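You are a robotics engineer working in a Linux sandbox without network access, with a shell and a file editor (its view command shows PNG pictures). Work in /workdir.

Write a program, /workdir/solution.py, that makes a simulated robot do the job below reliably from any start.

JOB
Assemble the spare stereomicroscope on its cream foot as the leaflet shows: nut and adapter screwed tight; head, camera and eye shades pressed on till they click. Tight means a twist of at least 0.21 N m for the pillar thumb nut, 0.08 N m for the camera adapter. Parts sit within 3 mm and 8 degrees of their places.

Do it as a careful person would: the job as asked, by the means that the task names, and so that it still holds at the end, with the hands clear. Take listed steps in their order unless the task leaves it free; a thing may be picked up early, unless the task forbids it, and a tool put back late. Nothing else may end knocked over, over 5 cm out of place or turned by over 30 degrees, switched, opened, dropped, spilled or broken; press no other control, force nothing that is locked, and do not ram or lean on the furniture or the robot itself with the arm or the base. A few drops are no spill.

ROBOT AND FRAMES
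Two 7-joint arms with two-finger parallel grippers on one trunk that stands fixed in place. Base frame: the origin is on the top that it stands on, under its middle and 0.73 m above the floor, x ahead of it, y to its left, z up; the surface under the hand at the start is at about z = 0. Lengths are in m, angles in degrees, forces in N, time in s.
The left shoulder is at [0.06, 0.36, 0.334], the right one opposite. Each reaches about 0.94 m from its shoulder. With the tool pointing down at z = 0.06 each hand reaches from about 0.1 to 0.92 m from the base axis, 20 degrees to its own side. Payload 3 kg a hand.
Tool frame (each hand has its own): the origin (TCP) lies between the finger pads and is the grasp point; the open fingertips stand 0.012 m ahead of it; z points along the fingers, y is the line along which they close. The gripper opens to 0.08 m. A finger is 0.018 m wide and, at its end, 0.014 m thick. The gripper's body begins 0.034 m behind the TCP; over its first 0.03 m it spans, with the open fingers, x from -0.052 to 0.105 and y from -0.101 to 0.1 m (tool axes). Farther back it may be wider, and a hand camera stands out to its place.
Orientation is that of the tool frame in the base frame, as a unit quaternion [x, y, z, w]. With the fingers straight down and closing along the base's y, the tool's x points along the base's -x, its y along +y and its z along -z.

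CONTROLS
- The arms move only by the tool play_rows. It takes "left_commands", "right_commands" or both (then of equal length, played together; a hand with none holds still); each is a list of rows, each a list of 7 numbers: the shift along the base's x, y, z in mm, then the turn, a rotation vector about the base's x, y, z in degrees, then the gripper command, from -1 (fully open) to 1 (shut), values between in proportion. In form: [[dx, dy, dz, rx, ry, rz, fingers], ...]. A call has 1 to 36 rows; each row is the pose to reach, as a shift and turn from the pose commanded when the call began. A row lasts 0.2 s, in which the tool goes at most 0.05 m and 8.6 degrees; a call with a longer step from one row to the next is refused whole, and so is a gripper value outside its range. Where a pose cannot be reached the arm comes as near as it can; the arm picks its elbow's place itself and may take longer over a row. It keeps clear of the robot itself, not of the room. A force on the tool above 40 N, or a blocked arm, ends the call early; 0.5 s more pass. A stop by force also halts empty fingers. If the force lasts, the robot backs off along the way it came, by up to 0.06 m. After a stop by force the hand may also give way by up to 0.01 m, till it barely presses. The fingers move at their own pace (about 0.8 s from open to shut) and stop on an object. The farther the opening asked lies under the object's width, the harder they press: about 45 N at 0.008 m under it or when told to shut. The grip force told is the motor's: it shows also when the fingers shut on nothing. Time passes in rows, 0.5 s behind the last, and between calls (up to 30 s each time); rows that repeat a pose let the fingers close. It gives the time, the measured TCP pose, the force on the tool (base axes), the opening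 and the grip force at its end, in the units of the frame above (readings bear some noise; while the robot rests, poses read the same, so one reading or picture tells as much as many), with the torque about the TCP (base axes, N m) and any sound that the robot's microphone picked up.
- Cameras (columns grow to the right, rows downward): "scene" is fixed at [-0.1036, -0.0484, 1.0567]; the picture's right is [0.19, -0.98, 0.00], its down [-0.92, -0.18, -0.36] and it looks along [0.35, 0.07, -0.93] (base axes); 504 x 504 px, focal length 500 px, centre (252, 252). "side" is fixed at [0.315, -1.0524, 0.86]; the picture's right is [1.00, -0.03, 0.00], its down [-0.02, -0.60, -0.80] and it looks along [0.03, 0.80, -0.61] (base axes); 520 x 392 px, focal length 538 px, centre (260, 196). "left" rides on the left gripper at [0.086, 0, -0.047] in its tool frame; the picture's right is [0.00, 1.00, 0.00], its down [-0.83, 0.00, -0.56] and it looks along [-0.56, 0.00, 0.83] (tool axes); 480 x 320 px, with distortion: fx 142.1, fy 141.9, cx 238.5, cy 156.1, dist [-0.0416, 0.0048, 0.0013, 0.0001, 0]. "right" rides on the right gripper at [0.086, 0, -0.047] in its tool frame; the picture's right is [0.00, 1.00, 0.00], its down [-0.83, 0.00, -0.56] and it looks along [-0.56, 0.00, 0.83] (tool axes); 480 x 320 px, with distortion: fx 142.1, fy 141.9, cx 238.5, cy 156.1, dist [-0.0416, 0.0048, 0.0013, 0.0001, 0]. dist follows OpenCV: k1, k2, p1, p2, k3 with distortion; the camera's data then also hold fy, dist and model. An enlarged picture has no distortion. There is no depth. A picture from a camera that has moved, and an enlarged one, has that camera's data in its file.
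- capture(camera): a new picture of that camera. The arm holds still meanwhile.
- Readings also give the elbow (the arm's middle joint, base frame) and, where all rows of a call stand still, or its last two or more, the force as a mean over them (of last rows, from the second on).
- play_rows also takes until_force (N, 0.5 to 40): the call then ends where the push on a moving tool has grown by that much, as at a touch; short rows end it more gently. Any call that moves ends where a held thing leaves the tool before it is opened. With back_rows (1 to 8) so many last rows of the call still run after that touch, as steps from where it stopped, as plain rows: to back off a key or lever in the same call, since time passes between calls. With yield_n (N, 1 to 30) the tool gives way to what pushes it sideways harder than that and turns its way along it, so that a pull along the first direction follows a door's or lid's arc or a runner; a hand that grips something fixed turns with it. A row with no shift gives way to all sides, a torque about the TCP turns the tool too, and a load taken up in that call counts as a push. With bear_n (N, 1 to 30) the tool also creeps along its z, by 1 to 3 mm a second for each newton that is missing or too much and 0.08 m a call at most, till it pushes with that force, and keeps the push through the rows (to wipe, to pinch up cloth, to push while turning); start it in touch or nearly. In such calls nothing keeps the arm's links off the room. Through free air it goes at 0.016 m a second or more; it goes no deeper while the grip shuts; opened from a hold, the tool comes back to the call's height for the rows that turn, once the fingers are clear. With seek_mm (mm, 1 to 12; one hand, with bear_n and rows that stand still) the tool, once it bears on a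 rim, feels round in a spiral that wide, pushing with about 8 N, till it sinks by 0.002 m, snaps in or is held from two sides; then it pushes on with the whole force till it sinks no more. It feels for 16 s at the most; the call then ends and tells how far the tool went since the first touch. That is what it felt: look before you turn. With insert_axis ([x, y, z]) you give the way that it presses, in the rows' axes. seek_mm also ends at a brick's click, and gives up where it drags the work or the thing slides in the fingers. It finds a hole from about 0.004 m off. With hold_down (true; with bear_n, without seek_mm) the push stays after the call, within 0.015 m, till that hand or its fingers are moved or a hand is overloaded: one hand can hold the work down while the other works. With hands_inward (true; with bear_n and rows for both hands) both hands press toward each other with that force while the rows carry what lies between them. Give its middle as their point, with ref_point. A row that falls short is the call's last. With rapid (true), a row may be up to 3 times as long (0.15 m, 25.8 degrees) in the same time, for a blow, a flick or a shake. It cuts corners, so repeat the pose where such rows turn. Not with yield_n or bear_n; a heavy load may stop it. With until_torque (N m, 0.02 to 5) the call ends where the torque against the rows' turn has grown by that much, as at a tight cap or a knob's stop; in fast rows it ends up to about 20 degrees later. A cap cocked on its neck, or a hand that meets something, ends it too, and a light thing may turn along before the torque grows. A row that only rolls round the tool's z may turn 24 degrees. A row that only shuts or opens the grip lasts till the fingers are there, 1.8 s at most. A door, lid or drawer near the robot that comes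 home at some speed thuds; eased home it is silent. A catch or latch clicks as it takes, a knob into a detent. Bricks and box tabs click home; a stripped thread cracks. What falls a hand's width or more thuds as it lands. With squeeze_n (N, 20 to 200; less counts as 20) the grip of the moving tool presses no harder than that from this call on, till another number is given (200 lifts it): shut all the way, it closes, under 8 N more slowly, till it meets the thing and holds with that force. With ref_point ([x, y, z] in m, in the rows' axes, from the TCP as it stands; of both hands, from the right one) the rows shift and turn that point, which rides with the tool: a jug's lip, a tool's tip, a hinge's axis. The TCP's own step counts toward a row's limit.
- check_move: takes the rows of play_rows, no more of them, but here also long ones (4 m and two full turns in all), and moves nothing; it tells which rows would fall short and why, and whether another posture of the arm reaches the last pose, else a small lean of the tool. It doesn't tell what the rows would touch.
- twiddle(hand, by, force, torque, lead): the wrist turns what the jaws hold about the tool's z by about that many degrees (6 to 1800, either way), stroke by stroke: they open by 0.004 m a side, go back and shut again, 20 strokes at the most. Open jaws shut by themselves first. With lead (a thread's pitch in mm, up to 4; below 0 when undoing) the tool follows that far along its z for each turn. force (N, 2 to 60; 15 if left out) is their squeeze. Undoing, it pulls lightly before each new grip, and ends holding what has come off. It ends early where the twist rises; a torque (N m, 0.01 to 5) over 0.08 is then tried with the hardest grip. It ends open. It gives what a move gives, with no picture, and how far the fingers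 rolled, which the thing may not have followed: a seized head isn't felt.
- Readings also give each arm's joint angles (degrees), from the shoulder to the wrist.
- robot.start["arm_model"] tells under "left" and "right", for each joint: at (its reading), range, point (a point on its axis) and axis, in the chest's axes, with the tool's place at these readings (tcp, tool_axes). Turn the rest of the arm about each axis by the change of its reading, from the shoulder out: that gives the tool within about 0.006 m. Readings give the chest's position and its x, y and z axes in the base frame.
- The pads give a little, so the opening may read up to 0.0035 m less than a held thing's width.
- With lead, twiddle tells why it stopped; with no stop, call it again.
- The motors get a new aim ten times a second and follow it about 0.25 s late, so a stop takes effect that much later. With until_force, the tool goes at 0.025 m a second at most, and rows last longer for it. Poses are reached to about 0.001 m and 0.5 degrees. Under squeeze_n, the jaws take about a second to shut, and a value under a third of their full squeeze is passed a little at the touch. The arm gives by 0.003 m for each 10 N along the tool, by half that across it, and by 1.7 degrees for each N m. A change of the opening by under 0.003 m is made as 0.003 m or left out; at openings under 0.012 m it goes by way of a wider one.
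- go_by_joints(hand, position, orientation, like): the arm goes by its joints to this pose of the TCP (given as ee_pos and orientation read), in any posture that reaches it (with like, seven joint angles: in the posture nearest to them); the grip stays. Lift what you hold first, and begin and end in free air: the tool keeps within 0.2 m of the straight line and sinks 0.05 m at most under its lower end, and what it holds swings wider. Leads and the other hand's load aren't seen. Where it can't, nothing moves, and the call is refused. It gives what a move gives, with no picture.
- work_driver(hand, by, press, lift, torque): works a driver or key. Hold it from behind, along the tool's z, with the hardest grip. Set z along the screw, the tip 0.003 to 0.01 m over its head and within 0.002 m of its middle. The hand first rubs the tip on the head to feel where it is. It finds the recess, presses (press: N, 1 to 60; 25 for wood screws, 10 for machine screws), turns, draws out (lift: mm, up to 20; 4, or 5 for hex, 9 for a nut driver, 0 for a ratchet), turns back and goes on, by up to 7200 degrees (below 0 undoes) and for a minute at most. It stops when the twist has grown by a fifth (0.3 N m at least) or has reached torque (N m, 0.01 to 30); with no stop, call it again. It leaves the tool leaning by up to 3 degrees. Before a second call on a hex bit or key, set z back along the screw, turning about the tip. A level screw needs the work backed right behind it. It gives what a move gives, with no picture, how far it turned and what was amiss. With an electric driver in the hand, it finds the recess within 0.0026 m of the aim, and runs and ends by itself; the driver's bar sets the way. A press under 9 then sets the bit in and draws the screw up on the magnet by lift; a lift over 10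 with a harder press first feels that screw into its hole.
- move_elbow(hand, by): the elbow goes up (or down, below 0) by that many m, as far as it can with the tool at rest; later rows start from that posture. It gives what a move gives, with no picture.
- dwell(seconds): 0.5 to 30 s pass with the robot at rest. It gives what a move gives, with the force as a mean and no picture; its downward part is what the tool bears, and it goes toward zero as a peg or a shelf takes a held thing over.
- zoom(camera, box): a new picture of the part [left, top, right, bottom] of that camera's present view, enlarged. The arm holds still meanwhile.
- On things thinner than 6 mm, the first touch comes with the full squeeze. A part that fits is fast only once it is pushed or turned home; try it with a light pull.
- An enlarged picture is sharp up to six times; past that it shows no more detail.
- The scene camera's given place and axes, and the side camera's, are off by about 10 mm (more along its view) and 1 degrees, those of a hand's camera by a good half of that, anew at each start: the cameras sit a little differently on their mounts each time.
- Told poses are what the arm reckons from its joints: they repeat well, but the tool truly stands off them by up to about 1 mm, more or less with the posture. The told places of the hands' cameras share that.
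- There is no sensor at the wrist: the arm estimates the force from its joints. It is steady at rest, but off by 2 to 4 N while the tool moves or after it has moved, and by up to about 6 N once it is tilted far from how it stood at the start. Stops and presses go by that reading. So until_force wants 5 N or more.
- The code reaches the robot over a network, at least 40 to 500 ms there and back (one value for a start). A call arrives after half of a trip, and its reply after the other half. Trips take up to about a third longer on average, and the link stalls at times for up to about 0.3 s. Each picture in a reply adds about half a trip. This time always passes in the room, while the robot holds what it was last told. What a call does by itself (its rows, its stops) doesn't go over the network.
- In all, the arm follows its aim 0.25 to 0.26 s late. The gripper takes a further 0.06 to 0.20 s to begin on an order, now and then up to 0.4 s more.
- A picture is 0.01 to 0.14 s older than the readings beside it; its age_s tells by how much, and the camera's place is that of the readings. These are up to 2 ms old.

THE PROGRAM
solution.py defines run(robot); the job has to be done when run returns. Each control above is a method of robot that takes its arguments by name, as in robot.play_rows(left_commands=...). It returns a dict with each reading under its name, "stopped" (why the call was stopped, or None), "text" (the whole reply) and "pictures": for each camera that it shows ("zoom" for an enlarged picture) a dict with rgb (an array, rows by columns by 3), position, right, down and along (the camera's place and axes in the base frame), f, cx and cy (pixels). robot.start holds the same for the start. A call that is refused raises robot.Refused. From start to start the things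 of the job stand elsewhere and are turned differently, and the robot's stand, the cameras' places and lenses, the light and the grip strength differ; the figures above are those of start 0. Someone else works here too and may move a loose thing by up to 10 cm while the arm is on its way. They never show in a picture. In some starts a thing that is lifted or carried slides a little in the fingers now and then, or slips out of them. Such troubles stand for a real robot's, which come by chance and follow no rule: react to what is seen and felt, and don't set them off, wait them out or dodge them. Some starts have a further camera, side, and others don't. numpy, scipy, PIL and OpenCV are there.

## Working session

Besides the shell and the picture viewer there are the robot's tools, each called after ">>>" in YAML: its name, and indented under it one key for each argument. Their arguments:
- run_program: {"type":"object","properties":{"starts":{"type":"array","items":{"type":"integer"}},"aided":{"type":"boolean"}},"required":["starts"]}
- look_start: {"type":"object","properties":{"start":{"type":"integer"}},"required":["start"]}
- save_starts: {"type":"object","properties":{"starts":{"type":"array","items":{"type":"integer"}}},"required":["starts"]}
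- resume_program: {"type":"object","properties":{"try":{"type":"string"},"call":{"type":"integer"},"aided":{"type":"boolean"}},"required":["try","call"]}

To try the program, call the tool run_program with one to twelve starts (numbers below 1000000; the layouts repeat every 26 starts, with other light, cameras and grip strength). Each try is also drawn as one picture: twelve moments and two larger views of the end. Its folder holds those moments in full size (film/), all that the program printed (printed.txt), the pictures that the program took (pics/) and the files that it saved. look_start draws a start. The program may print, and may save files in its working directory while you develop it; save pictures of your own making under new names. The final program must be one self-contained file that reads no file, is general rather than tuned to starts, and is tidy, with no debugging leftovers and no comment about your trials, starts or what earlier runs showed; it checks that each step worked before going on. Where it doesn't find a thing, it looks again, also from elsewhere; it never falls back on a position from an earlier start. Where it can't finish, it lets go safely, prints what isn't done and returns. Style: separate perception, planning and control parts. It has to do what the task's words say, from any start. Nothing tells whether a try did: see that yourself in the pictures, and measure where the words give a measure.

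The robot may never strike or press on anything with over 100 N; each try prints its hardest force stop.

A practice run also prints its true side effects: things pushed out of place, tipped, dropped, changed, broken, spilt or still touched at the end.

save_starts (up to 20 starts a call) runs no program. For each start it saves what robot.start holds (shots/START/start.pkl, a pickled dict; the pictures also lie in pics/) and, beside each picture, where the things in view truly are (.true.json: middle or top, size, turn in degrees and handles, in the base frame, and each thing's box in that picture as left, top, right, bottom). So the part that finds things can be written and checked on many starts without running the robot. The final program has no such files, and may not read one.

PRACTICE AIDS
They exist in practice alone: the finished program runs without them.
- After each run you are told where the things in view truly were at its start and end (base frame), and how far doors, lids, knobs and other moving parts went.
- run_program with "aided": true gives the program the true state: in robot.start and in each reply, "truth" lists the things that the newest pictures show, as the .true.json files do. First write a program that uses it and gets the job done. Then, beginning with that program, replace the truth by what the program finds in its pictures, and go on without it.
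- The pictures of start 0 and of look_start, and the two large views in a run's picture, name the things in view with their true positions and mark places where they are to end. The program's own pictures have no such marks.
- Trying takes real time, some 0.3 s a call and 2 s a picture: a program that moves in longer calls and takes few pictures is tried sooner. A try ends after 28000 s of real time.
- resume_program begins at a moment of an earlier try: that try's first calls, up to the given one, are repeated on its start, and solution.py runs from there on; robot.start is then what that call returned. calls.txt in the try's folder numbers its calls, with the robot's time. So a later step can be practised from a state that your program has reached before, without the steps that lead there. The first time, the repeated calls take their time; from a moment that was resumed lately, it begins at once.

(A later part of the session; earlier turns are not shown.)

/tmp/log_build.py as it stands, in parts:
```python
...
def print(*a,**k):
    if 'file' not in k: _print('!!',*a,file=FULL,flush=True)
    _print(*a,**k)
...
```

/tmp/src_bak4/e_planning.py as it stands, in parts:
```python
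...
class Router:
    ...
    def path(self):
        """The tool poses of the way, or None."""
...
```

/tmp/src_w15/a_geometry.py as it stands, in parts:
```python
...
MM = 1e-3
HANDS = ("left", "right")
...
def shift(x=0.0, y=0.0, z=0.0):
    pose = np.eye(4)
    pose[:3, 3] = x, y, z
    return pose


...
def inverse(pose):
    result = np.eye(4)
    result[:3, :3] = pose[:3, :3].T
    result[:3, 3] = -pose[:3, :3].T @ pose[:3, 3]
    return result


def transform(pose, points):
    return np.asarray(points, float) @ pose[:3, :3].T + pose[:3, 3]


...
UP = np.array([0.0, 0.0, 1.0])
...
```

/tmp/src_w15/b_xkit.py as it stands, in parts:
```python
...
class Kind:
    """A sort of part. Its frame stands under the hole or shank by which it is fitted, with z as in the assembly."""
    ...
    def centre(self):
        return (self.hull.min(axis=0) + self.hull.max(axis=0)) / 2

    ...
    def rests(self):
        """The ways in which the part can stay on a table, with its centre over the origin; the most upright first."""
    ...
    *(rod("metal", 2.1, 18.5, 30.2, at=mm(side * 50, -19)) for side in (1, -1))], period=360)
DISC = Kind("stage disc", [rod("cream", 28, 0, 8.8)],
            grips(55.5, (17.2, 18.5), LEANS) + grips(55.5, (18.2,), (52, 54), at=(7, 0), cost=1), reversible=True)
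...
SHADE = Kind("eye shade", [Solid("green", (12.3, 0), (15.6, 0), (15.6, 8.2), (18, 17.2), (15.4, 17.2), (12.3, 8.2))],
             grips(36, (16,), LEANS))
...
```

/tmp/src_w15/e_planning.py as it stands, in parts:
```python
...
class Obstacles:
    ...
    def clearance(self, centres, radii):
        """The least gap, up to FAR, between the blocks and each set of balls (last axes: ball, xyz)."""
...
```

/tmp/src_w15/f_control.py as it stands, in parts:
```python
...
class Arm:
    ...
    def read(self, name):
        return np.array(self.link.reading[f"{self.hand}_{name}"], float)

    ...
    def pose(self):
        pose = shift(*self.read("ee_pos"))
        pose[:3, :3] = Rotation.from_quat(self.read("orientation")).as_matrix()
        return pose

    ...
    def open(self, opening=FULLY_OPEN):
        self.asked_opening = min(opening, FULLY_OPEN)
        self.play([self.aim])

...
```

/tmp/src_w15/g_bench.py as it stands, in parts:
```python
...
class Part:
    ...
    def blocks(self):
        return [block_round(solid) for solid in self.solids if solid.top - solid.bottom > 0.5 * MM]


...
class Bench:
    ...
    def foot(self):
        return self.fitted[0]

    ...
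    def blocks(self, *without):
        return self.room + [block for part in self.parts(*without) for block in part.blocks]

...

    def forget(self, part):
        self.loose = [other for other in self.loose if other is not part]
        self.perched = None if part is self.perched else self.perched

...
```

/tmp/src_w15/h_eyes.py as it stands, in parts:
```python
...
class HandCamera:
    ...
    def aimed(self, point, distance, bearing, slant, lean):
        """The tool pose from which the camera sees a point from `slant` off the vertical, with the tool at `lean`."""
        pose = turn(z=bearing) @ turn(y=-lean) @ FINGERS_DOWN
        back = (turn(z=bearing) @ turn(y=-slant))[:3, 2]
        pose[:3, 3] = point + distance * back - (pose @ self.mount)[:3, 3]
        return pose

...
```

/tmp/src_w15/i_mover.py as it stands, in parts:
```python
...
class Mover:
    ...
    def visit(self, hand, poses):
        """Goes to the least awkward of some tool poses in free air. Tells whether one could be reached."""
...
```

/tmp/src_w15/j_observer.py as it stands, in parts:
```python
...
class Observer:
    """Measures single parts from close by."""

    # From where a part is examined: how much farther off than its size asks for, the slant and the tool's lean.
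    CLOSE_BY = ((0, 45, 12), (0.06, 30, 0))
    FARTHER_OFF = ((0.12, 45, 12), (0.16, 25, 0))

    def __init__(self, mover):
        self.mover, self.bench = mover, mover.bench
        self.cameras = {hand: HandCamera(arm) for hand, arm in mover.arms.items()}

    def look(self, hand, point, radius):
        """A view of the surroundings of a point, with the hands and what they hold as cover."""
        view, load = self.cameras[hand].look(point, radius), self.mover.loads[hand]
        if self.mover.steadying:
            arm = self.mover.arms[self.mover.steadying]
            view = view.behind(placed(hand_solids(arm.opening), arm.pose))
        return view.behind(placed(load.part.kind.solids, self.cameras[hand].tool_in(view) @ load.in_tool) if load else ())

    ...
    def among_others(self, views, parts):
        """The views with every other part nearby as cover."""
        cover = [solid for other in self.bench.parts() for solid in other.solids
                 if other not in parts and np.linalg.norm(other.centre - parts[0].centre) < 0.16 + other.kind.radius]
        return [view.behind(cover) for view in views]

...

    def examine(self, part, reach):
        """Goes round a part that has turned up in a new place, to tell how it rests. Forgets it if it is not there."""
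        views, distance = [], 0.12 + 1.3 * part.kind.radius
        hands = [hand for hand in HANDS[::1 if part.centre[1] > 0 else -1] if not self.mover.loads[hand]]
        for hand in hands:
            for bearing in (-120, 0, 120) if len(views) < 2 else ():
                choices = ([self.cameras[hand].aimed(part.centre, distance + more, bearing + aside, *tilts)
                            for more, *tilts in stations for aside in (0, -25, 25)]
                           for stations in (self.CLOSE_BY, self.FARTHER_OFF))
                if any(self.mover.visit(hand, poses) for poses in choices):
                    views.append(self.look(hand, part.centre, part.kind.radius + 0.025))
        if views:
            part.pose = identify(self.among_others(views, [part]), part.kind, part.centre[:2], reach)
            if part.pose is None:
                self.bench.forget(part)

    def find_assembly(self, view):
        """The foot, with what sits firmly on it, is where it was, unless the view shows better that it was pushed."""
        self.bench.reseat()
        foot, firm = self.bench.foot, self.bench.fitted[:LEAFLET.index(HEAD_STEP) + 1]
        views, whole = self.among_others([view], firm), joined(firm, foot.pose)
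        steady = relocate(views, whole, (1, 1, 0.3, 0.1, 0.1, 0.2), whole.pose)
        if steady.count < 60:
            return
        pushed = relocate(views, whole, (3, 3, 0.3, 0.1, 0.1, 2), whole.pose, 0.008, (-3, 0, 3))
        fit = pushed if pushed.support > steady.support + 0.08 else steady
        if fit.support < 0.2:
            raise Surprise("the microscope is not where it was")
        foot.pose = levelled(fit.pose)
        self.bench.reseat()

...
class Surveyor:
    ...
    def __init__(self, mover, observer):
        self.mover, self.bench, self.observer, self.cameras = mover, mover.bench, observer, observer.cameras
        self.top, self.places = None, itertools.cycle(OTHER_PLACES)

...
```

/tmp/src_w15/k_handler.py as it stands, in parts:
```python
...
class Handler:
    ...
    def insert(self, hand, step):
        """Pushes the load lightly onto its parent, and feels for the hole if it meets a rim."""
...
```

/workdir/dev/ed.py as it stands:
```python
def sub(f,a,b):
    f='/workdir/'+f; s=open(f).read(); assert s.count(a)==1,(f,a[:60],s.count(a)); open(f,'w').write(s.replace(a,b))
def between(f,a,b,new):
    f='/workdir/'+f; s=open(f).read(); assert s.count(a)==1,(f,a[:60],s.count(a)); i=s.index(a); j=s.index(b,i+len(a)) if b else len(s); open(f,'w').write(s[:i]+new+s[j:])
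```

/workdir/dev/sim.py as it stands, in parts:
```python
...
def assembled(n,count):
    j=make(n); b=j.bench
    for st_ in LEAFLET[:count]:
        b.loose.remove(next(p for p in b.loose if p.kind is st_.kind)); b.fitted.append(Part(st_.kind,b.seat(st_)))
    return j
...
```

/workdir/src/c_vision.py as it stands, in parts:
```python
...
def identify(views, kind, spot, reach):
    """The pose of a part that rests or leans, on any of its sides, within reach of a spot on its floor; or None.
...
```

View /workdir/m.png

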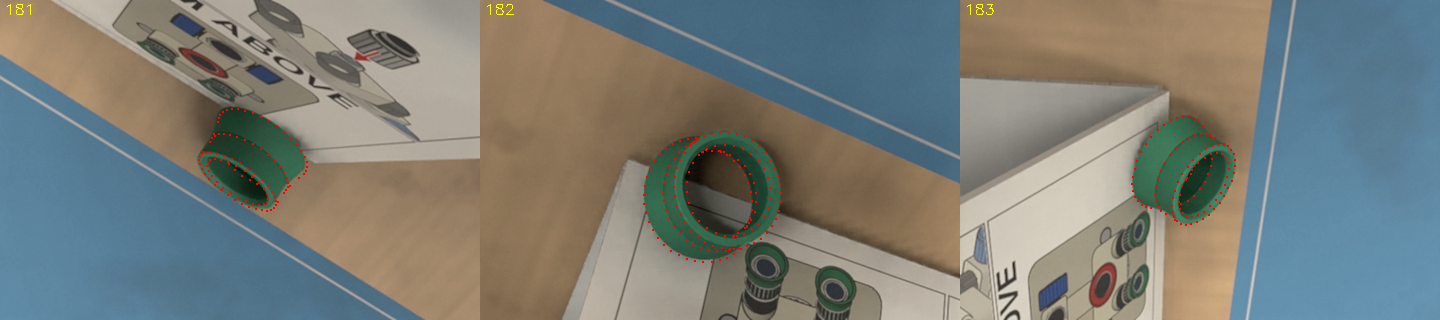

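```bash
cd /workdir && cat dev/sim.py; cat src/h_eyes.py | sed -n 1,124p
```

```text
# kinematic dry run of the whole job with perfect knowledge
exec(open('/workdir/dev/show.py').read().split("if __name__")[0])
import time,traceback
LAY=pickle.load(open('dev/layouts.pkl','rb'))
class Mock:
    class Refused(Exception): pass
    def __init__(s,i):
        s.start=pickle.load(open(f'/workdir/shots/{i%13}/start.pkl','rb')); s.s=dict(s.start,stopped=None); s.k={h:Kinematics(h,s.start) for h in HANDS}; s.resets=0; s.rows=0; s.width=.03
        for h in HANDS: s.setq(h,PARKED)
        s.start.update(s.s)
    def setq(s,h,q):
        T=s.k[h].tool(np.array(q)); s.s=dict(s.s); s.s[h+'_joint angles']=list(q); s.s[h+'_ee_pos']=list(T[:3,3]); s.s[h+'_orientation']=list(Rotation.from_matrix(T[:3,:3]).as_quat()); return s.s
    def go_by_joints(s,hand,position,orientation,like):
        s.resets+=1; T=shift(*position); T[:3,:3]=Rotation.from_quat(orientation).as_matrix(); return dict(s.setq(hand,s.k[hand].track(np.array(like)[None],T)[0][0]))
    def play_rows(s,left_commands=None,right_commands=None,**kw):
        for h,rows in(('left',left_commands),('right',right_commands)):
            if rows:
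                q=np.array(s.s[h+'_joint angles'])[None]; T0=s.k[h].tool(q[0]); s.rows+=len(rows)
                for r in rows:
                    T=turn(*r[3:6])@T0; T[:3,3]=T0[:3,3]+np.array(r[:3])/1000; q,_=s.k[h].track(q,T)
                    if s.k[h].slack(q[0])<0: print('    LIMIT',h,q[0].round()); return dict(s.s,stopped='limit')
                s.setq(h,q[0]); s.s[h+'_width']=.04*(1-rows[-1][6]) or s.width
        return dict(s.s)
    def twiddle(s,**kw): return dict(s.s,stopped='torque asked for',**{'fingers rolled':100})
Observer.look=Observer.find_load=lambda *a:None
for m in('find_loose','find_assembly','find_seat'): setattr(Observer,m,lambda *a:None)
def fos(s,v,step):
    b=s.bench
    if not b.perched: b.perched=Part(step.kind,b.seat(step)@mm(z=step.stop*(step.action=='screw')))
Observer.find_on_seat=fos
_screw=Handler.screw
def screw(s,h,a,step): r=_screw(s,h,a,step); s.bench.perched.pose=s.bench.seat(step); return r
Handler.screw=screw
_grasp=Handler.grasp
def grasp(s,hand,grip,name): s.link.robot.width=grip.width; _grasp(s,hand,grip,name)
Handler.grasp=grasp
Handler.press=lambda *a:None
_ins=Handler.insert
Handler.insert=lambda s,h,step: s.mover.arms[h].touch(s.aim_at_seat(h,step,step.stop),7,.002)
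OUT=[]
_pick=Handler.pick
def pick(s,T,part,step):
    OUT.append(f"{part.kind.name[:5]}{T.hand[0].upper()}{T.cost:.0f}"+('r' if T.place.dock.pose[2,3]<.1 and np.linalg.norm(T.place.dock.pose[:2,3]-s.bench.foot.pose[:2,3])>.08 else '')); ORIG[part.kind]=ORIG.get(part.kind,[])+[Part(part.kind,part.pose.copy())]; LAST[0]=part
    if VERB: print('  pick',part.kind.name,T.hand,(part.centre*1000).round(),'grip',tw(T.grip.tool@FINGERS_DOWN),'cost %.1f %.1f %.1f'%(T.cost,T.pick.cost,T.place.cost),T.pick.posture.round(),T.place.posture.round())
    _pick(s,T,part,step)
Handler.pick=pick
ORIG={}; LAST=[None]; VERB=os.environ.get('V')
def search(s,kind):
    if kind in s.missing():
        if not LAST[0] or LAST[0].kind is not kind: raise Trouble('gone')
        s.bench.loose.append(LAST[0])
Surveyor.review=search
_st=Handler.steady_head
def st(s,h,g,a,o): OUT.append(f"HOLD{h[0].upper()}{a.cost:.0f}/{g.tool[0,3]*1000:.0f}/{angle_between(g.tool[:3,2],-UP):.0f}"); _st(s,h,g,a,o)
Handler.steady_head=st
Observer.examine=Surveyor.measure_foot=lambda *a:None
_sh=Handler.shove
def sh(s,v,*a): OUT.append(f'SHOVE{v.hand[0]}{v.approach.cost:.0f}'); return _sh(s,v,*a)
Handler.shove=sh
def make(n):
    L=LAY[n%26]; j=Job(Mock(n)); b=j.bench; b.room=walls(*L['top']); j.surveyor.top=L['top']; b.fixtures.append(Part(EASEL,L['easel'])); b.fitted=[Part(FOOT,L['foot'].copy())]; b.loose=[Part(KN[k],p.copy()) for k,p in L['loose']]
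    S=pickle.load(open(f'/workdir/shots/{n%13}/start.pkl','rb'))
    for h,c in j.observer.cameras.items():
        T=shift(*S[h+'_ee_pos']); T[:3,:3]=Rotation.from_quat(S[h+'_orientation']).as_matrix(); c.told_mounts=[inverse(T)@camera_pose(c.lens)]
    return j
def assembled(n,count):
    j=make(n); b=j.bench
    for st_ in LEAFLET[:count]:
        b.loose.remove(next(p for p in b.loose if p.kind is st_.kind)); b.fitted.append(Part(st_.kind,b.seat(st_)))
    return j
if __name__=='__main__' and len(sys.argv)>1:
  for n in map(int,sys.argv[1:]):
    j=make(n); OUT.clear(); t=time.time(); Job.ATTEMPTS=3
    for step in LEAFLET:
        try: j.do(step)
        except Trouble as e:
            OUT.append('FAIL:'+step.kind.name); b=j.bench
            for h in HANDS: j.mover.loads[h]=None; j.mover.exits[h]=None; j.mover.link.reading=j.mover.link.robot.setq(h,PARKED); j.mover.arms[h].aim=j.mover.arms[h].pose
            j.mover.steadying=None
            if step.kind not in j.surveyor.missing() and not b.perched: b.loose.remove(next(p for p in b.loose if p.kind is step.kind))
            b.perched=None; b.fitted.append(Part(step.kind,b.seat(step)))
    print(n,' '.join(OUT),'resets',j.mover.link.robot.resets,'rows',j.mover.link.robot.rows,round(time.time()-t),'s',flush=True)
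# ======================================================================================
# Perception: the hand cameras
# ======================================================================================

PALM = rod("robot", 1, -100, -34, core=(29, 100))
PAD = rod("robot", 1, -11, 12.5, core=(9, 6.3))
KNUCKLE = rod("robot", 1, -36, -9, core=(10, 13))


def hand_solids(opening):
    return [PALM] + [solid.moved(shift(y=side * (opening / 2 + offset)))
                     for side in (1, -1) for solid, offset in ((PAD, 7 * MM), (KNUCKLE, 20 * MM))]


@dataclass
class Sheet:
    """A stitched picture of the table, the camera's pose as it was told, and what of the robot was in the way."""
    picture: dict
    told: np.ndarray
    cover: list


@dataclass
class Sighting:
    """The camera's pose as it was told, the foot's pose in the camera's frame, and how much that counts."""
    told: np.ndarray
    seen: np.ndarray
    weight: np.ndarray


class HandCamera:
    """Takes enlarged pictures, and corrects the pose that is told with them by what calibration found."""
    POSE_SPREAD = np.array([0.3 * MM] * 3 + [np.radians(0.08)] * 3)
    MOUNT_SPREAD = np.array([6 * MM, 6 * MM, 10 * MM] + [np.radians(0.8)] * 3)

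    def __init__(self, arm):
        self.arm = arm
        self.lens = arm.link.robot.start["pictures"][arm.hand]
        self.told_mounts = [inverse(arm.pose) @ camera_pose(self.lens)]
        self.size = np.array(self.lens["rgb"].shape[1::-1])
        self.correction, self.wood = np.eye(4), None

    @property
    def mount(self):
        """The camera's pose in the tool frame."""
        first = self.told_mounts[0]
        return nudged(first, np.mean([twist_between(first, m) for m in self.told_mounts], axis=0)) @ self.correction

    def pixels_of(self, points):
        """Where points fall in the camera's present, distorted picture, and how far ahead of it they lie."""
        local = transform(inverse(self.arm.pose @ self.mount), points)
        flat = local[..., :2] / np.maximum(local[..., 2:], 1e-3)
        square = np.minimum((flat ** 2).sum(axis=-1, keepdims=True), 4.0)
        bend = 1 + self.lens["dist"][0] * square + self.lens["dist"][1] * square ** 2
        return (self.lens["cx"], self.lens["cy"]) + self.lens["f"] * bend * flat, local[..., 2]

    def box_at(self, middle, share):
        """The box round a pixel that takes this share of the picture's width."""
        half = np.clip(share, 1 / 6, 1) * self.size / 2
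        middle = np.clip(middle, half, self.size - half)
        return [int(round(edge)) for edge in (*middle - half, *middle + half)]

    def box_round(self, point, radius):
        middle, depth = self.pixels_of(point)
        distance = np.linalg.norm(point - (self.arm.pose @ self.mount)[:3, 3])
        return self.box_at(middle, 2 * radius * self.lens["f"] * distance / max(depth, 0.01) ** 2 / self.size[1])

    def zoom(self, box):
        picture = self.arm.link.call("zoom", camera=self.arm.hand, box=box)["pictures"]["zoom"]
        self.told_mounts.append(inverse(self.arm.pose) @ camera_pose(picture))
        return picture

    def scan(self, low, high, cover):
        """A sheet of a rectangle of the table, as far as the camera sees it past the fingers."""
        spots = np.array([(x, y, 0) for x in np.arange(low[0], high[0], 0.02) for y in np.arange(low[1], high[1], 0.02)])
        pixels, depths = self.pixels_of(spots)
        pixels = pixels[(depths > 0) & ((pixels > 0) & (pixels < self.size * (1, 0.64))).all(axis=1)]
        share = 0.27
        stride = 0.92 * share * self.size
        cells, counts = np.unique((pixels - pixels.min(axis=0)) // stride, axis=0, return_counts=True)
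        tiles = [self.zoom(self.box_at(pixels.min(axis=0) + (cell + 0.5) * stride, share)) for cell in cells[counts > 12]]
        picture = stitched(tiles, low, high)
        self.wood = wood_tone(picture)
        return Sheet(picture, camera_pose(tiles[0]), cover + placed(hand_solids(self.arm.opening), self.arm.pose))

    def overview(self, sheet):
        pose = sheet.told @ self.correction @ inverse(sheet.told) @ camera_pose(sheet.picture)
        return View(sheet.picture, pose, sheet.cover, wood_tone(sheet.picture))

    def look(self, point, radius):
        picture = self.zoom(self.box_round(point, radius))
        view = View(picture, camera_pose(picture) @ self.correction, wood=self.wood)
        return view.behind(placed(hand_solids(self.arm.opening), self.tool_in(view)))

    def tool_in(self, view):
        return view.pose @ inverse(self.mount)

    def aimed(self, point, distance, bearing, slant, lean):
        """The tool pose from which the camera sees a point from `slant` off the vertical, with the tool at `lean`."""
        pose = turn(z=bearing) @ turn(y=-lean) @ FINGERS_DOWN
        back = (turn(z=bearing) @ turn(y=-slant))[:3, 2]
        pose[:3, 3] = point + distance * back - (pose @ self.mount)[:3, 3]
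        return pose

    def calibrate(self, sightings, foot):
        """Finds the correction under which all the sightings put the foot in one place on the table.
        Returns how far the worst of them stays beside that place."""
        def unpack(x):
            return nudged(np.eye(4), x[:6]), foot.pose @ shift(*x[6:8]) @ turn(z=np.degrees(x[8]))

        def misses(x):
            correction, place = unpack(x)
            return np.concatenate([s.weight @ twist_between(s.told @ correction @ s.seen, place) for s in sightings]
                                  + [x[:6] / self.MOUNT_SPREAD])

        self.correction, foot.pose = unpack(least_squares(misses, np.zeros(9), loss="soft_l1", x_scale=0.01).x)
        return max(gap(levelled(s.told @ self.correction @ s.seen), foot.pose) for s in sightings)

    def sighting(self, view, fit):
        spread = np.linalg.inv(fit.information + np.eye(6)) + np.diag(self.POSE_SPREAD ** 2)
        return Sighting(view.pose @ inverse(self.correction), inverse(view.pose) @ fit.pose,
                        np.linalg.cholesky(np.linalg.inv(spread)).T)
```

```bash
cd /workdir && export OMP_NUM_THREADS=1 OPENBLAS_NUM_THREADS=1 && python3 - <<'E'
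import sys; sys.path.insert(0,'dev')
from ed import *
between('src/j_observer.py','    # From where a part is examined','    def __init__(self, mover):','''    # From where a part is examined, the best first: how much farther off than its size asks for, the slant and the
    # tool's lean.
    STANDPOINTS = (((0, 45, 12), (0.06, 30, 0)), ((0.12, 45, 12), (0.16, 25, 0)), ((0.24, 40, 5), (0.24, 20, -10)))

''')
between('src/j_observer.py','    def examine(self, part, reach):','    def find_assembly','''    def views_round(self, part, reach):
        """Views of a part's place from three sides, as far as a free hand gets there."""
        views, distance = [], 0.12 + 1.3 * part.kind.radius
        hands = [hand for hand in HANDS[::1 if part.centre[1] > 0 else -1] if not self.mover.loads[hand]]
        for hand in hands:
            for bearing in (-120, 0, 120) if len(views) < 2 else ():
                choices = ([self.cameras[hand].aimed(part.centre, distance + more, bearing + aside, *tilts)
                            for more, *tilts in standpoints for aside in (0, -25, 25, -50, 50)[:3 + 2 * (more > 0.2)]]
                           for standpoints in self.STANDPOINTS)
                if any(self.mover.visit(hand, poses) for poses in choices):
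                    views.append(self.look(hand, part.centre, part.kind.radius + max(reach, 0.025)))
        return self.among_others(views, [part])

    def examine(self, part, reach):
        """Goes round a part that has turned up in a new place, to tell how it rests. Forgets it if it is not seen."""
        views = self.views_round(part, reach)
        part.pose = identify(views, part.kind, self.bench.floor_under(part.centre), reach) if views else None
        if part.pose is None:
            self.bench.forget(part)

''')
sub('src/g_bench.py','''    def forget(self, part):''','''    def floor_under(self, point):
        """The spot under a point, on the foot's top or else on the table."""
        over_foot = (np.abs(transform(inverse(self.foot.pose), point)[:2]) < FOOT_SIZE[:2]).all()
        return np.append(point[:2], FOOT_SIZE[2] if over_foot else 0.0)

    def forget(self, part):''')
sub('src/b_xkit.py','''DISC = Kind("stage disc"''','''FOOT_SIZE = np.array([72, 87, 17]) * MM     # from the middle of its underside to its sides and to its top
DISC = Kind("stage disc"''')
E
cat > dev/t_x.py <<'E'
exec(open('/workdir/dev/sim.py').read().split("if __name__=='__main__' and")[0])
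n=int(sys.argv[1]); j=assembled(n,16); j.bench.loose=[]; o=j.observer; Observer.among_others=lambda s,v,p:v
print(j.surveyor.top, j.bench.foot.pose[:2,3], j.bench.fixtures[1].pose[:2,3])
for x in np.arange(.7,-.03,-.12):
    row=''
    for y in np.arange(j.surveyor.top[1,1]-.03,-.62,-.11):
        p=Part(SHADE,shift(x,y))
        if Obstacles(j.bench.blocks()).clearance((p.centre+.005*UP)[None],.012)<0: row+='  . '; continue
        cnt=[]
        for tiers in (2,3):
            o.STANDPOINTS=Observer.STANDPOINTS[:tiers]; cnt.append(len(o.views_round(p,.02)))
            if cnt[0]>=3: cnt.append(3); break
        row+=' %d%d '%tuple(cnt)
    print('%.2f'%x,row,flush=True)
E
sed -i 's/for aside in (0, -25, 25, -50, 50)\[:3 + 2 \* (more > 0.2)\]\]/for aside in (0, -25, 25)]/' src/j_observer.py; (timeout 550 python3 dev/t_x.py 15 > /tmp/a.txt 2>&1 & timeout 550 python3 dev/t_x.py 20 > /tmp/b.txt 2>&1; wait); cat /tmp/a.txt /tmp/b.txt
```

```text
Traceback (most recent call last):
  File "/workdir/dev/t_x.py", line 2, in <module>
    n=int(sys.argv[1]); j=assembled(n,16); j.bench.loose=[]; o=j.observer; Observer.among_others=lambda s,v,p:v
                          ~~~~~~~~~^^^^^^
  File "<string>", line 67, in assembled
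  File "<string>", line 61, in make
KeyError: 15
[[-0.05 -0.61]
 [ 0.73  0.74]] [0.33 0.2 ] [0.48 0.22]
0.70  00  11  01  01  02  02  02  02  22  22  11  11   . 
0.58  00  33  23   .   .   .   .  23  33  33  33  23   . 
0.46  11  33  33  33  23  23  33  33  33  33  33  23   . 
0.34  11  33  33  23   .   .  33  33  33  33  33  23   . 
0.22  11  33  22  13  02  23  33  33  33  33  22  22   . 
0.10  11  22  11   .  02  22  22  22  22  02   .  00   . 
Traceback (most recent call last):
  File "/workdir/dev/t_x.py", line 11, in <module>
    o.STANDPOINTS=Observer.STANDPOINTS[:tiers]; cnt.append(len(o.views_round(p,.02)))
                                                               ~~~~~~~~~~~~~^^^^^^^
  File "<string>", line 69, in views_round
  File "<string>", line 69, in <genexpr>
  File "<string>", line 104, in visit
  File "<string>", line 83, in make_room
  File "<string>", line 79, in park
Trouble: the left arm has no free way to its parking place
```

```bash
cd /workdir && cat src/e_planning.py
```

```text
# ======================================================================================
# Planning: clearances, postures and routes
# ======================================================================================

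@dataclass
class Block:
    """An obstacle: a rectangle of half sides `core`, grown by `radius`, +-`half` high in its pose."""
    pose: np.ndarray
    core: tuple
    radius: float
    half: float


def post(x, y, radius, bottom, top):
    return Block(shift(x, y, (bottom + top) / 2), (0, 0), radius, (top - bottom) / 2)


def block_round(solid):
    half = (solid.top - solid.bottom) / 2
    return Block(solid.at @ shift(z=solid.bottom + half), solid.core, solid.radius, half)


def box(low, high, frame=np.eye(4)):
    half = np.subtract(high, low) / 2
    return Block(frame @ shift(*np.add(low, half)), half[:2], 0.0, half[2])


class Obstacles:
    FAR = 0.06

    def __init__(self, blocks):
        self.inverses = np.array([inverse(b.pose) for b in blocks])
        self.centres = np.array([b.pose[:3, 3] for b in blocks])
        self.sizes = np.array([[*b.core, b.radius, b.half] for b in blocks])
        self.bounds = np.hypot(np.hypot(*self.sizes.T[:2]) + self.sizes[:, 2], self.sizes[:, 3])

    def clearance(self, centres, radii):
        """The least gap, up to FAR, between the blocks and each set of balls (last axes: ball, xyz)."""
        points = centres.reshape(-1, 3)
        radii = np.broadcast_to(radii, centres.shape[:-1]).ravel()
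        squares = (points ** 2).sum(1)[:, None] - 2 * points @ self.centres.T + (self.centres ** 2).sum(1)
        ball, block = np.nonzero(squares < (self.bounds + radii.max() + self.FAR) ** 2)
        local = np.abs(np.einsum("nij,nj->ni", self.inverses[block, :3, :3], points[ball])
                       + self.inverses[block, :3, 3])
        sizes = self.sizes[block]
        outside = local[:, :2] - sizes[:, :2]
        across = np.hypot(*np.maximum(outside, 0).T) + np.minimum(outside.max(1), 0) - sizes[:, 2]
        along = local[:, 2] - sizes[:, 3]
        gaps = (np.hypot(np.maximum(across, 0), np.maximum(along, 0))
                + np.minimum(np.maximum(across, along), 0) - radii[ball])
        least = np.full(len(points), self.FAR)
        np.minimum.at(least, ball, gaps)
        return least.reshape(centres.shape[:-1]).min(axis=-1)


# The room round the arms' bases that the robot keeps its grippers' bodies, their cameras and their fingers out of.
BERTHS = Obstacles([replace(block_round(solid), radius=solid.radius + 0.024) for solid in ARM_BASES])
CAMERA_BERTHS = Obstacles([post(0.06, y, 0.091, 0, 0.15) for y in (-0.36, 0.36)])
FINGER_BERTHS = Obstacles([post(0.058, y, 0.106, 0.029, 0.4) for y in (-0.36, 0.36)])
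SHOULDER_BERTH = 0.02       # what it keeps besides between one arm and the other's shoulder

# Balls that cover the right arm's links (the left arm is its mirror image): link, centre in its frame, radius.
LINK_BALLS = np.array([
    (0, 0, 0, -0.14, 0.06), (0, 0, 0, -0.07, 0.065), (0, 0, 0.075, 0, 0.062), (0, 0, -0.075, 0, 0.062),
    (1, 0, -0.07, 0, 0.068), (1, 0, -0.13, 0, 0.06), (1, 0, -0.19, 0, 0.058),
    (2, 0, 0, -0.07, 0.06), (2, 0.04, 0, -0.03, 0.065), (3, 0, 0, 0.058, 0.062), (3, 0, 0, -0.058, 0.062),
    (3, -0.05, 0.035, 0, 0.064), (3, -0.0825, 0.08, 0, 0.06), (3, -0.0825, 0.14, 0, 0.06),
    (4, 0, 0.015, -0.19, 0.06), (4, 0, 0.06, -0.14, 0.045), (4, 0, 0.08, -0.08, 0.045), (4, 0, 0.075, 0, 0.06),
    (5, 0, 0, 0, 0.06), (5, 0.045, 0, 0, 0.058), (5, 0.088, 0.045, 0, 0.052), (5, 0.088, -0.02, 0, 0.052),
    (6, 0, 0, 0.075, 0.055)])
LINK_OF_BALL, LINK_RADII = LINK_BALLS[:, 0].astype(int), LINK_BALLS[:, 4]

# Balls that cover the gripper's body and its camera: centre in the tool frame, radius.
HAND_BALLS = np.array(
    [(x, y, -0.052, 0.018) for x in (-0.008, 0.008) for y in np.linspace(-0.086, 0.086, 13)]
    + [(0, y, -0.09, 0.036) for y in np.linspace(-0.07, 0.07, 5)]
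    + [(-0.038, y, z, 0.018) for y in (-0.015, 0.015) for z in (-0.055, -0.08)]
    + [(0.089, 0, -0.057, 0.023), (0.058, 0, -0.08, 0.016), (0, 0, -0.125, 0.046)])
CAMERA_BALLS = np.array([(0.102, y, -0.066, 0.023) for y in (-0.01, 0.01)])     # as the robot reckons with it


@cache
def hand_balls(opening):
    """The balls of the gripper with its fingers at this opening."""
    finger = np.array([(x, y, z, 0.004) for x in (-0.0055, 0.0055) for y in (0.004, 0.0105) for z in (0.008, -0.003)]
                      + [(x, 0.001, 0.011, 0.001) for x in (-0.008, 0.008)]
                      + [(0, 0.016, -0.014, 0.009), (0, 0.023, -0.026, 0.01)])
    finger[:, 1] += opening / 2
    return np.vstack([HAND_BALLS, finger, finger * (1, -1, 1, 1)])


def link_centres(frames, side):
    local = LINK_BALLS[:, 1:4].copy()
    local[LINK_OF_BALL == 4, 1] *= side
    links = np.take(frames, LINK_OF_BALL, axis=-3)
    return np.einsum("...bij,bj->...bi", links[..., :3, :3], local) + links[..., :3, 3]


def arm_solids(kinematics, posture):
    """Solids round an arm's links."""
    centres = link_centres(kinematics.frames(posture), kinematics.side)
    return [rod("robot", radius / MM, -radius / MM, radius / MM, at=shift(*centre))
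            for centre, radius in zip(centres, LINK_RADII)]


def carried(tools, balls):
    """The centres of balls that ride with the tool, for any array of tool poses."""
    return balls[:, :3] @ np.swapaxes(tools[..., :3, :3], -1, -2) + tools[..., None, :3, 3]


def arm_balls(kinematics, posture, opening):
    """The balls of a whole arm with its gripper, in the base frame."""
    frames, gripper = kinematics.frames(posture), hand_balls(opening)
    centres = np.vstack([link_centres(frames, kinematics.side), carried(frames[-1], gripper)])
    return np.column_stack([centres, np.append(LINK_RADII, gripper[:, 3])])


def fine_path(poses, step=0.025, swing=10.0):
    path = [poses[0]]
    for start, end in zip(poses, poses[1:]):
        count = int(max(gap(start, end) / step, np.linalg.norm(rotation_between(start, end)) / swing)) + 1
        path += [blend(start, end, (index + 1) / count) for index in range(count)]
    return path


def thinned(poses, step=0.035, swing=7.0):
    """Keeps of a dense path, without its first pose, as few poses as the length of a row allows."""
    kept = [poses[0]]
    for pose, following in zip(poses[1:], poses[2:]):
        if gap(kept[-1], following) > step or np.linalg.norm(rotation_between(kept[-1], following)) > swing:
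            kept.append(pose)
    return kept[1:] + [poses[-1]]


def shortfall(value, comfortable):
    """0 where a margin is comfortable, rising to 1 where none is left."""
    return np.clip(1 - value / comfortable, 0, 1) ** 2


PARKED = np.array([0.0, -45.0, 0.0, 120.0, 0.0, 105.0, 0.0])
RAISED = np.array([0.0, -15.0, 0.0, 120.0, 0.0, 75.0, 0.0])


def raised(posture, share):
    """A posture that keeps the arm's and the hand's headings but is partly lifted into free air."""
    high = RAISED.copy()
    high[0], high[6] = posture[0] + posture[2], posture[6]
    return posture + share * (high - posture)


class Planner:
    """Plans for one arm among obstacles that stand still. It foresees the postures that rows lead to."""

    def __init__(self, kinematics, blocks):
        self.kinematics = kinematics
        self.obstacles = Obstacles(blocks)

    def arm_clearance(self, postures):
        """The least gap of the links to the room, and of the wrist and hand to the arm itself."""
        frames = self.kinematics.frames(postures)
        centres = link_centres(frames, self.kinematics.side)
        moving, outer, inner = LINK_OF_BALL > 1, LINK_OF_BALL > 4, LINK_OF_BALL < 2
        room = self.obstacles.clearance(centres[:, moving], LINK_RADII[moving])
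        table = (centres[:, moving, 2] - LINK_RADII[moving]).min(axis=1)
        far = np.concatenate([centres[:, outer], carried(frames[:, -1], HAND_BALLS)], axis=1)
        apart = np.linalg.norm(far[:, :, None] - centres[:, None, inner], axis=-1)
        itself = apart - np.append(LINK_RADII[outer], HAND_BALLS[:, 3])[:, None] - LINK_RADII[inner]
        return np.minimum(np.minimum(room, table), itself.min(axis=(1, 2)) - 0.015)

    def hand_clearance(self, tools, balls):
        """The least gap of the gripper to the obstacles; below 0 too where it would meet the table."""
        tools = np.asarray(tools)
        centres = carried(tools, balls)
        table = (centres[..., 2] - balls[:, 3]).min(axis=-1) - MM
        room, bulky = self.obstacles.clearance(centres, balls[:, 3]), balls[:, 3] > 0.015
        radii = balls[:, 3] + 11 * MM * (bulky & (balls[:, 0] < 0.05))
        for berths, which in ((BERTHS, bulky), (FINGER_BERTHS, ~bulky)):
            if which.any():
                room = np.minimum(room, berths.clearance(centres[..., which, :], radii[which]))
        if bulky.any():
            room = np.minimum(room, CAMERA_BERTHS.clearance(carried(tools, CAMERA_BALLS), CAMERA_BALLS[:, 3]))
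        return np.where(table < 0, table, room)

    def foresee(self, postures, path):
        """The run of postures along a path of tool poses from each posture, and how far the joints can follow it."""
        runs, counts = np.repeat(postures[:, None], len(path), axis=1), np.zeros(len(postures), int)
        for index, pose in enumerate(path):
            moved, reached = self.kinematics.track(postures, pose)
            counts += ((counts == index) & reached & (np.abs(moved - postures).max(axis=1) < 25)
                       & (self.kinematics.slack(moved) > 1))
            if counts.max() <= index:
                break
            postures = runs[:, index] = np.where(counts[:, None] > index, moved, postures)
        return runs, counts

    def strain(self, runs):
        """How awkward each run of postures is: near a joint's end, an obstacle or full stretch. Infinite if unsafe."""
        slack = self.kinematics.slack(runs).min(axis=1)
        room = self.arm_clearance(runs.reshape(-1, 7)).reshape(len(runs), -1).min(axis=1)
        strain = 4 * shortfall(slack, 16) + 5 * shortfall(room, 0.05) + 3 * shortfall(runs[..., 3].min(axis=1) - 25, 40)
        return np.where((slack > 2.5) & (room > 0.005), strain, np.inf)

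    def best_run(self, path):
        """The cost of the least awkward run of postures along a path of tool poses, and that run."""
        postures = self.kinematics.postures(path[0], 2.0)
        postures = postures[self.kinematics.slack(postures) > 2.5]
        if not len(postures):
            return np.inf, None
        elbows = self.kinematics.frames(postures)[:, 3, 2, 3]
        oddness = 20 * (elbows.max() - elbows) + ((postures[:, 2::2] / (70, 130, 200)) ** 2).sum(axis=1)
        chosen = []
        for index in np.argsort(oddness)[:np.count_nonzero(oddness < 8)]:
            if len(chosen) < 10 and (np.abs(postures[chosen] - postures[index]).max(axis=1) > 15).all():
                chosen.append(index)
        if not chosen:
            return np.inf, None
        runs, counts = self.foresee(postures[chosen], path)
        costs = np.where(counts == len(path), self.strain(runs) + oddness[chosen], np.inf)
        return float(costs.min()), runs[costs.argmin()]


def leg(start, end):
    """The postures on the straight way from one posture to another, without the first."""
    return np.linspace(start, end, int(np.abs(end - start).max() / 2.5) + 2)[1:]


class Router:
    """Finds a way through free air from one posture to the pose of another. Gaps may be small only near its ends."""
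    MARGIN, DRIFT = 0.025, 20.0
    random = np.random.default_rng(0)

    def __init__(self, planner, start, goal, balls):
        self.planner, self.kinematics, self.balls = planner, planner.kinematics, balls
        self.ends = np.array([start, goal])
        tools = self.kinematics.tool(self.ends)
        self.marks = carried(tools, balls[::8])
        self.hand_gaps, self.arm_gaps = self.hand_gap(tools) - 0.002, planner.arm_clearance(self.ends) - 0.01

    def hand_gap(self, tools):
        table = (carried(tools, self.balls)[..., 2] - self.balls[:, 3]).min(axis=-1)
        return np.minimum(self.planner.hand_clearance(tools, self.balls), table)

    def free(self, postures, leeway=0.0):
        tools = self.kinematics.tool(postures)
        away = np.abs(carried(tools, self.balls[::8])[:, None] - self.marks).max(axis=(2, 3))
        hand, arm = (np.minimum((gaps + 0.1 * away).min(axis=1), self.MARGIN) for gaps in (self.hand_gaps, self.arm_gaps))
        return ((self.hand_gap(tools) > hand - leeway / 4)
                & (self.planner.arm_clearance(postures) > arm - leeway * (arm > 0.02)))

    def sample(self):
        posture = raised(self.ends[0] + self.random.random() * (self.ends[1] - self.ends[0]), self.random.random())
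        posture += self.random.normal(0, 1, 7) * (20, 18, 3, 18, 15, 22, 40)
        return np.clip(posture, self.kinematics.low + 8, self.kinematics.high - 8)

    def grow(self, tree, target):
        """Lengthens the nearest branch of a tree toward a posture. Tells whether it got there."""
        branch = min(tree, key=lambda branch: (np.abs(branch[-1] - target) * (3, 3, 3, 3, 1, 2, 1)).sum())
        postures = leg(branch[-1], target)
        count = np.append(self.free(postures), False).argmin()
        tree += [branch + [postures[index]] for index in range((count - 1) % 8, count, 8)]
        return count == len(postures)

    def seedling(self, posture):
        """A tree whose branches lead straight away from a posture: up, ahead, outward, and back along the fingers."""
        tool, tree = self.kinematics.tool(posture), [[posture]]
        for way in np.array([UP, (1, 0, 1), (1, 0, 0), (1, -self.kinematics.side, 0), -tool[:3, 2]]):
            path = [along(tool, unit(way), length) for length in np.arange(0.02, 0.25, 0.02)]
            (run,), (count,) = self.planner.foresee(posture[None], path)
            count = min(count, np.append(self.free(run), False).argmin())
            tree += [[posture, *run[:end]] for end in range(count, 0, -4)]
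        return tree

    def explore(self, attempts=250):
        """Corner postures of a free way, found by growing a tree from each end; None if the trees do not meet."""
        trees = [self.seedling(posture) for posture in self.ends]
        for attempt in range(attempts):
            one, other = trees[attempt % 2], trees[1 - attempt % 2]
            self.grow(one, self.sample())
            if self.grow(other, one[-1][-1]):
                return trees[0][-1] + trees[1][-1][::-1]
        return None

    def promising(self):
        """A quick guess at whether there is a way."""
        return max(map(len, self.seedling(self.ends[1]))) > 5 or bool(self.explore(60))

    def shortened(self, corners):
        kept = [0]
        while kept[-1] < len(corners) - 1:
            kept.append(next((index for index in range(len(corners) - 1, kept[-1] + 1, -1)
                              if self.free(leg(corners[kept[-1]], corners[index])).all()), kept[-1] + 1))
        return [corners[index] for index in kept]

    def candidates(self):
        start, goal = self.ends
        for first, last in ((0, 0), (0.3, 0.3), (0, 0.5), (0.5, 0), (0.6, 0.6), (1, 1)):
            yield [start, raised(start, first), raised(goal, last), goal]
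        for corners in filter(None, (self.explore() for _ in range(5))):
            yield self.shortened(corners)

    def stages(self, postures):
        """Cuts a way where rows would let the elbow drift off it. Each stage is its tool poses and its last posture."""
        stages = []
        while len(postures) > 1 and len(stages) < 12:
            tools = self.kinematics.tool(postures)
            (foreseen,), (count,) = self.planner.foresee(postures[:1], tools[1:])
            if not count:
                return None
            foreseen = foreseen[:count]
            close = np.abs(foreseen - postures[1:count + 1]).max(axis=1) < self.DRIFT
            count = max(np.append(close & self.free(foreseen, 0.008), False).argmin(), 1)
            stages.append((thinned(tools[:count + 1]), postures[count]))
            postures = postures[count:]
        return stages if len(postures) == 1 else None

    def way(self):
        """The stages of a free way, or None."""
        for corners in self.candidates():
            postures = np.vstack([corners[0], *map(leg, corners, corners[1:])])
            stages = self.free(postures).all() and self.stages(postures)
            if stages:
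                return stages
        return None
```

```bash
cd /workdir && cat src/f_control.py; grep -n -B6 -A6 "no free way" runs/075_start114/detail.txt | cut -c1-220 | head -40
```

```text
# ======================================================================================
# Control: one arm with its gripper
# ======================================================================================

FULLY_OPEN = 0.08


class Link:
    """Passes calls to the robot, keeps its newest readings and counts the clicks that it hears."""

    def __init__(self, robot):
        self.robot, self.reading, self.clicks = robot, robot.start, 0

    def call(self, name, **arguments):
        try:
            reply = getattr(self.robot, name)(**arguments)
        except self.robot.Refused as refusal:
            raise Trouble(f"{name} was refused: {refusal}") from refusal
        if "left_ee_pos" in reply:
            self.reading = reply
        self.clicks += any(sound in str(reply.get("heard")) for sound in ("snap", "click"))
        return reply


class Arm:
    """Moves one arm by rows and keeps track of the pose that it was last told."""

    def __init__(self, link, hand):
        self.link, self.hand = link, hand
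        self.kinematics = Kinematics(hand, link.robot.start)
        self.aim = self.pose
        self.asked_opening = FULLY_OPEN

    def read(self, name):
        return np.array(self.link.reading[f"{self.hand}_{name}"], float)

    @property
    def pose(self):
        pose = shift(*self.read("ee_pos"))
        pose[:3, :3] = Rotation.from_quat(self.read("orientation")).as_matrix()
        return pose

    @property
    def posture(self):
        return self.read("joint angles")

    @property
    def opening(self):
        return float(self.read("width"))

    @property
    def force(self):
        return self.read("wrist_force")

    def play(self, path, **options):
        """Plays up to 36 poses as rows. Returns the reply, with "halt": why it ended early, or None."""
        fingers = 1 - 2 * self.asked_opening / FULLY_OPEN
        rows = [[*(pose - self.aim)[:3, 3] / MM, *rotation_between(self.aim, pose), fingers] for pose in path]
        reply = self.link.call("play_rows", **{f"{self.hand}_commands": np.round(rows, 4).tolist()}, **options)
        reply["halt"] = reply["stopped"] or next((key for key in reply if "out of reach" in key), None)
        if "bear_n" in options or "yield_n" in options or (reply["halt"] and "until_force" not in options):
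            self.aim = self.pose
        elif reply["halt"]:
            self.aim = min(fine_path([self.aim, *path], 0.2 * MM), key=lambda pose: gap(pose, self.pose))
        else:
            self.aim = path[-1]
        return reply

    def follow(self, path, **options):
        """Goes along a path of any length; raises Trouble if it is held up."""
        path = fine_path([self.aim, *path], 0.048, 8.4)[1:]
        for chunk in np.array_split(np.array(path), (len(path) + 35) // 36):
            halt = self.play(list(chunk), **options)["halt"]
            if halt:
                raise Surprise(f"the {self.hand} arm was held up: {halt}")

    def move(self, pose, step=0.03, **options):
        self.follow(fine_path([self.aim, pose], step, 7.0)[1:], **options)

    def steered(self, pose):
        """The aim that takes the tool to a pose if it goes on lagging behind its aim as it does now."""
        aim = turn(*rotation_between(self.pose, self.aim)) @ pose
        aim[:3, 3] = pose[:3, 3] + (self.aim - self.pose)[:3, 3]
        return aim

    def take_posture(self, posture):
        """Swings the elbow round to a posture that holds the tool where it is."""
        if np.abs(posture - self.posture).max() > 4:
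            reply = self.link.call("go_by_joints", hand=self.hand, position=self.aim[:3, 3].tolist(), like=posture.tolist(),
                                   orientation=Rotation.from_matrix(self.aim[:3, :3]).as_quat().tolist())
            if reply["stopped"]:
                self.aim = self.pose
                raise Surprise(f"the {self.hand} arm was held up: {reply['stopped']}")

    def feel(self, pose, force, step=0.003):
        """Goes slowly toward a pose till the push has grown by `force`. Returns the reply."""
        aim = self.steered(pose)
        return self.play(fine_path([self.aim, aim], max(step, gap(self.aim, aim) / 35))[1:], until_force=force)

    def touch(self, pose, force, step=0.003):
        """Feels toward a pose till it is reached or a second stop at the same place shows something in the way."""
        for attempt in range(5):
            before = self.pose
            if not self.feel(pose, force, step)["halt"] or (attempt and gap(before, self.pose) < 1.5 * MM):
                return

    def seek(self, way, force=8):
        """Bears along a direction and feels round for the hole."""
        self.play([self.aim] * 2, bear_n=force, seek_mm=3, insert_axis=way.tolist())

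    def unwind(self, pose, back):
        """Goes to the place and the axis of a pose, and rolls the last joint to so many degrees short of its middle."""
        roll, now = -back - self.kinematics.roll(self.posture), heading(inverse(pose) @ self.aim)
        self.follow([pose @ turn(z=now + share * roll) for share in (0, 0.5, 1)])

    def twiddle(self, degrees, torque, pitch):
        """Screws down what lies between the jaws, by so many degrees at most. Tells whether the torque was reached."""
        reply = self.link.call("twiddle", hand=self.hand, by=degrees, force=25, torque=torque, lead=pitch)
        self.aim, self.asked_opening = self.pose, self.opening
        return "torque asked for" in (reply["stopped"] or "")

    def open(self, opening=FULLY_OPEN):
        self.asked_opening = min(opening, FULLY_OPEN)
        self.play([self.aim])

    def close(self):
        self.asked_opening = 0.0
        self.play([self.aim] * 3, squeeze_n=60)

    def grasps(self, width):
        return -4.5 * MM < self.opening - width < 2 * MM


536-    v149 find_on_seat eyepiece [-0.6  0.3 -0.2 -0.2 -0.1  0. ] 0.55 
537-    v149 bears_out eyepiece [-0.   0.2  0.1  0.  -0.   0.1] 0.56 col 0.93
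538-  ON SEAT eyepiece [ 0.4 -0.7 -0.2 -0.2 -0.1  0. ]
539-== step 15 eyepiece call 770 t 1379.8 foot [295.9 -70.4 -89.5] head -1.6
540-  pick left [ 108. -108.   25.] up 1.00 grip [ 0.  0. 37.  0. 15.  0.] cost 4.6 3.1 0.7 [ 20.  14.  62. 144. -55.  30. -81.] [ 95. -18. -14. 139. -27.  68.  51.]
541-  ROUTE left False [ 60. -21.  16. 152.  -7.  23. -44.] [ 20.  14.  62. 144. -55.  30. -81.]
542:!! eyepiece: the left arm has no free way
543-  pick right [ 108. -108.   25.] up 1.00 grip [  0.   0.  37.   0. -15.   0.] cost 8.7 7.5 0.4 [ 102.  -21.  -26.  171.  -17.   45. -177.] [  78.  -36.   -3.  155.  -20.   62. -107.]
544-    v150 find_loose eyepiece [ 0.4 -2.1  0.   0.  -0.   0. ] 0.7 
545-    v150 bears_out eyepiece [-0.  0.  0.  0. -0.  0.] 0.7 col 0.79
546-    v151 find_loose eyepiece [ 0.1  0.1  0.3 -0.  -0.1 -0. ] 0.68 
547-    v151 bears_out eyepiece [ 0.1 -0.1 -0.1  0.   0.   0. ] 0.71 col 0.76
548-    feel 783 8 free [ 0.2  0.1 -0.2  0.1  0.2 -0. ] [-0.5 -1.7  0. ]
```

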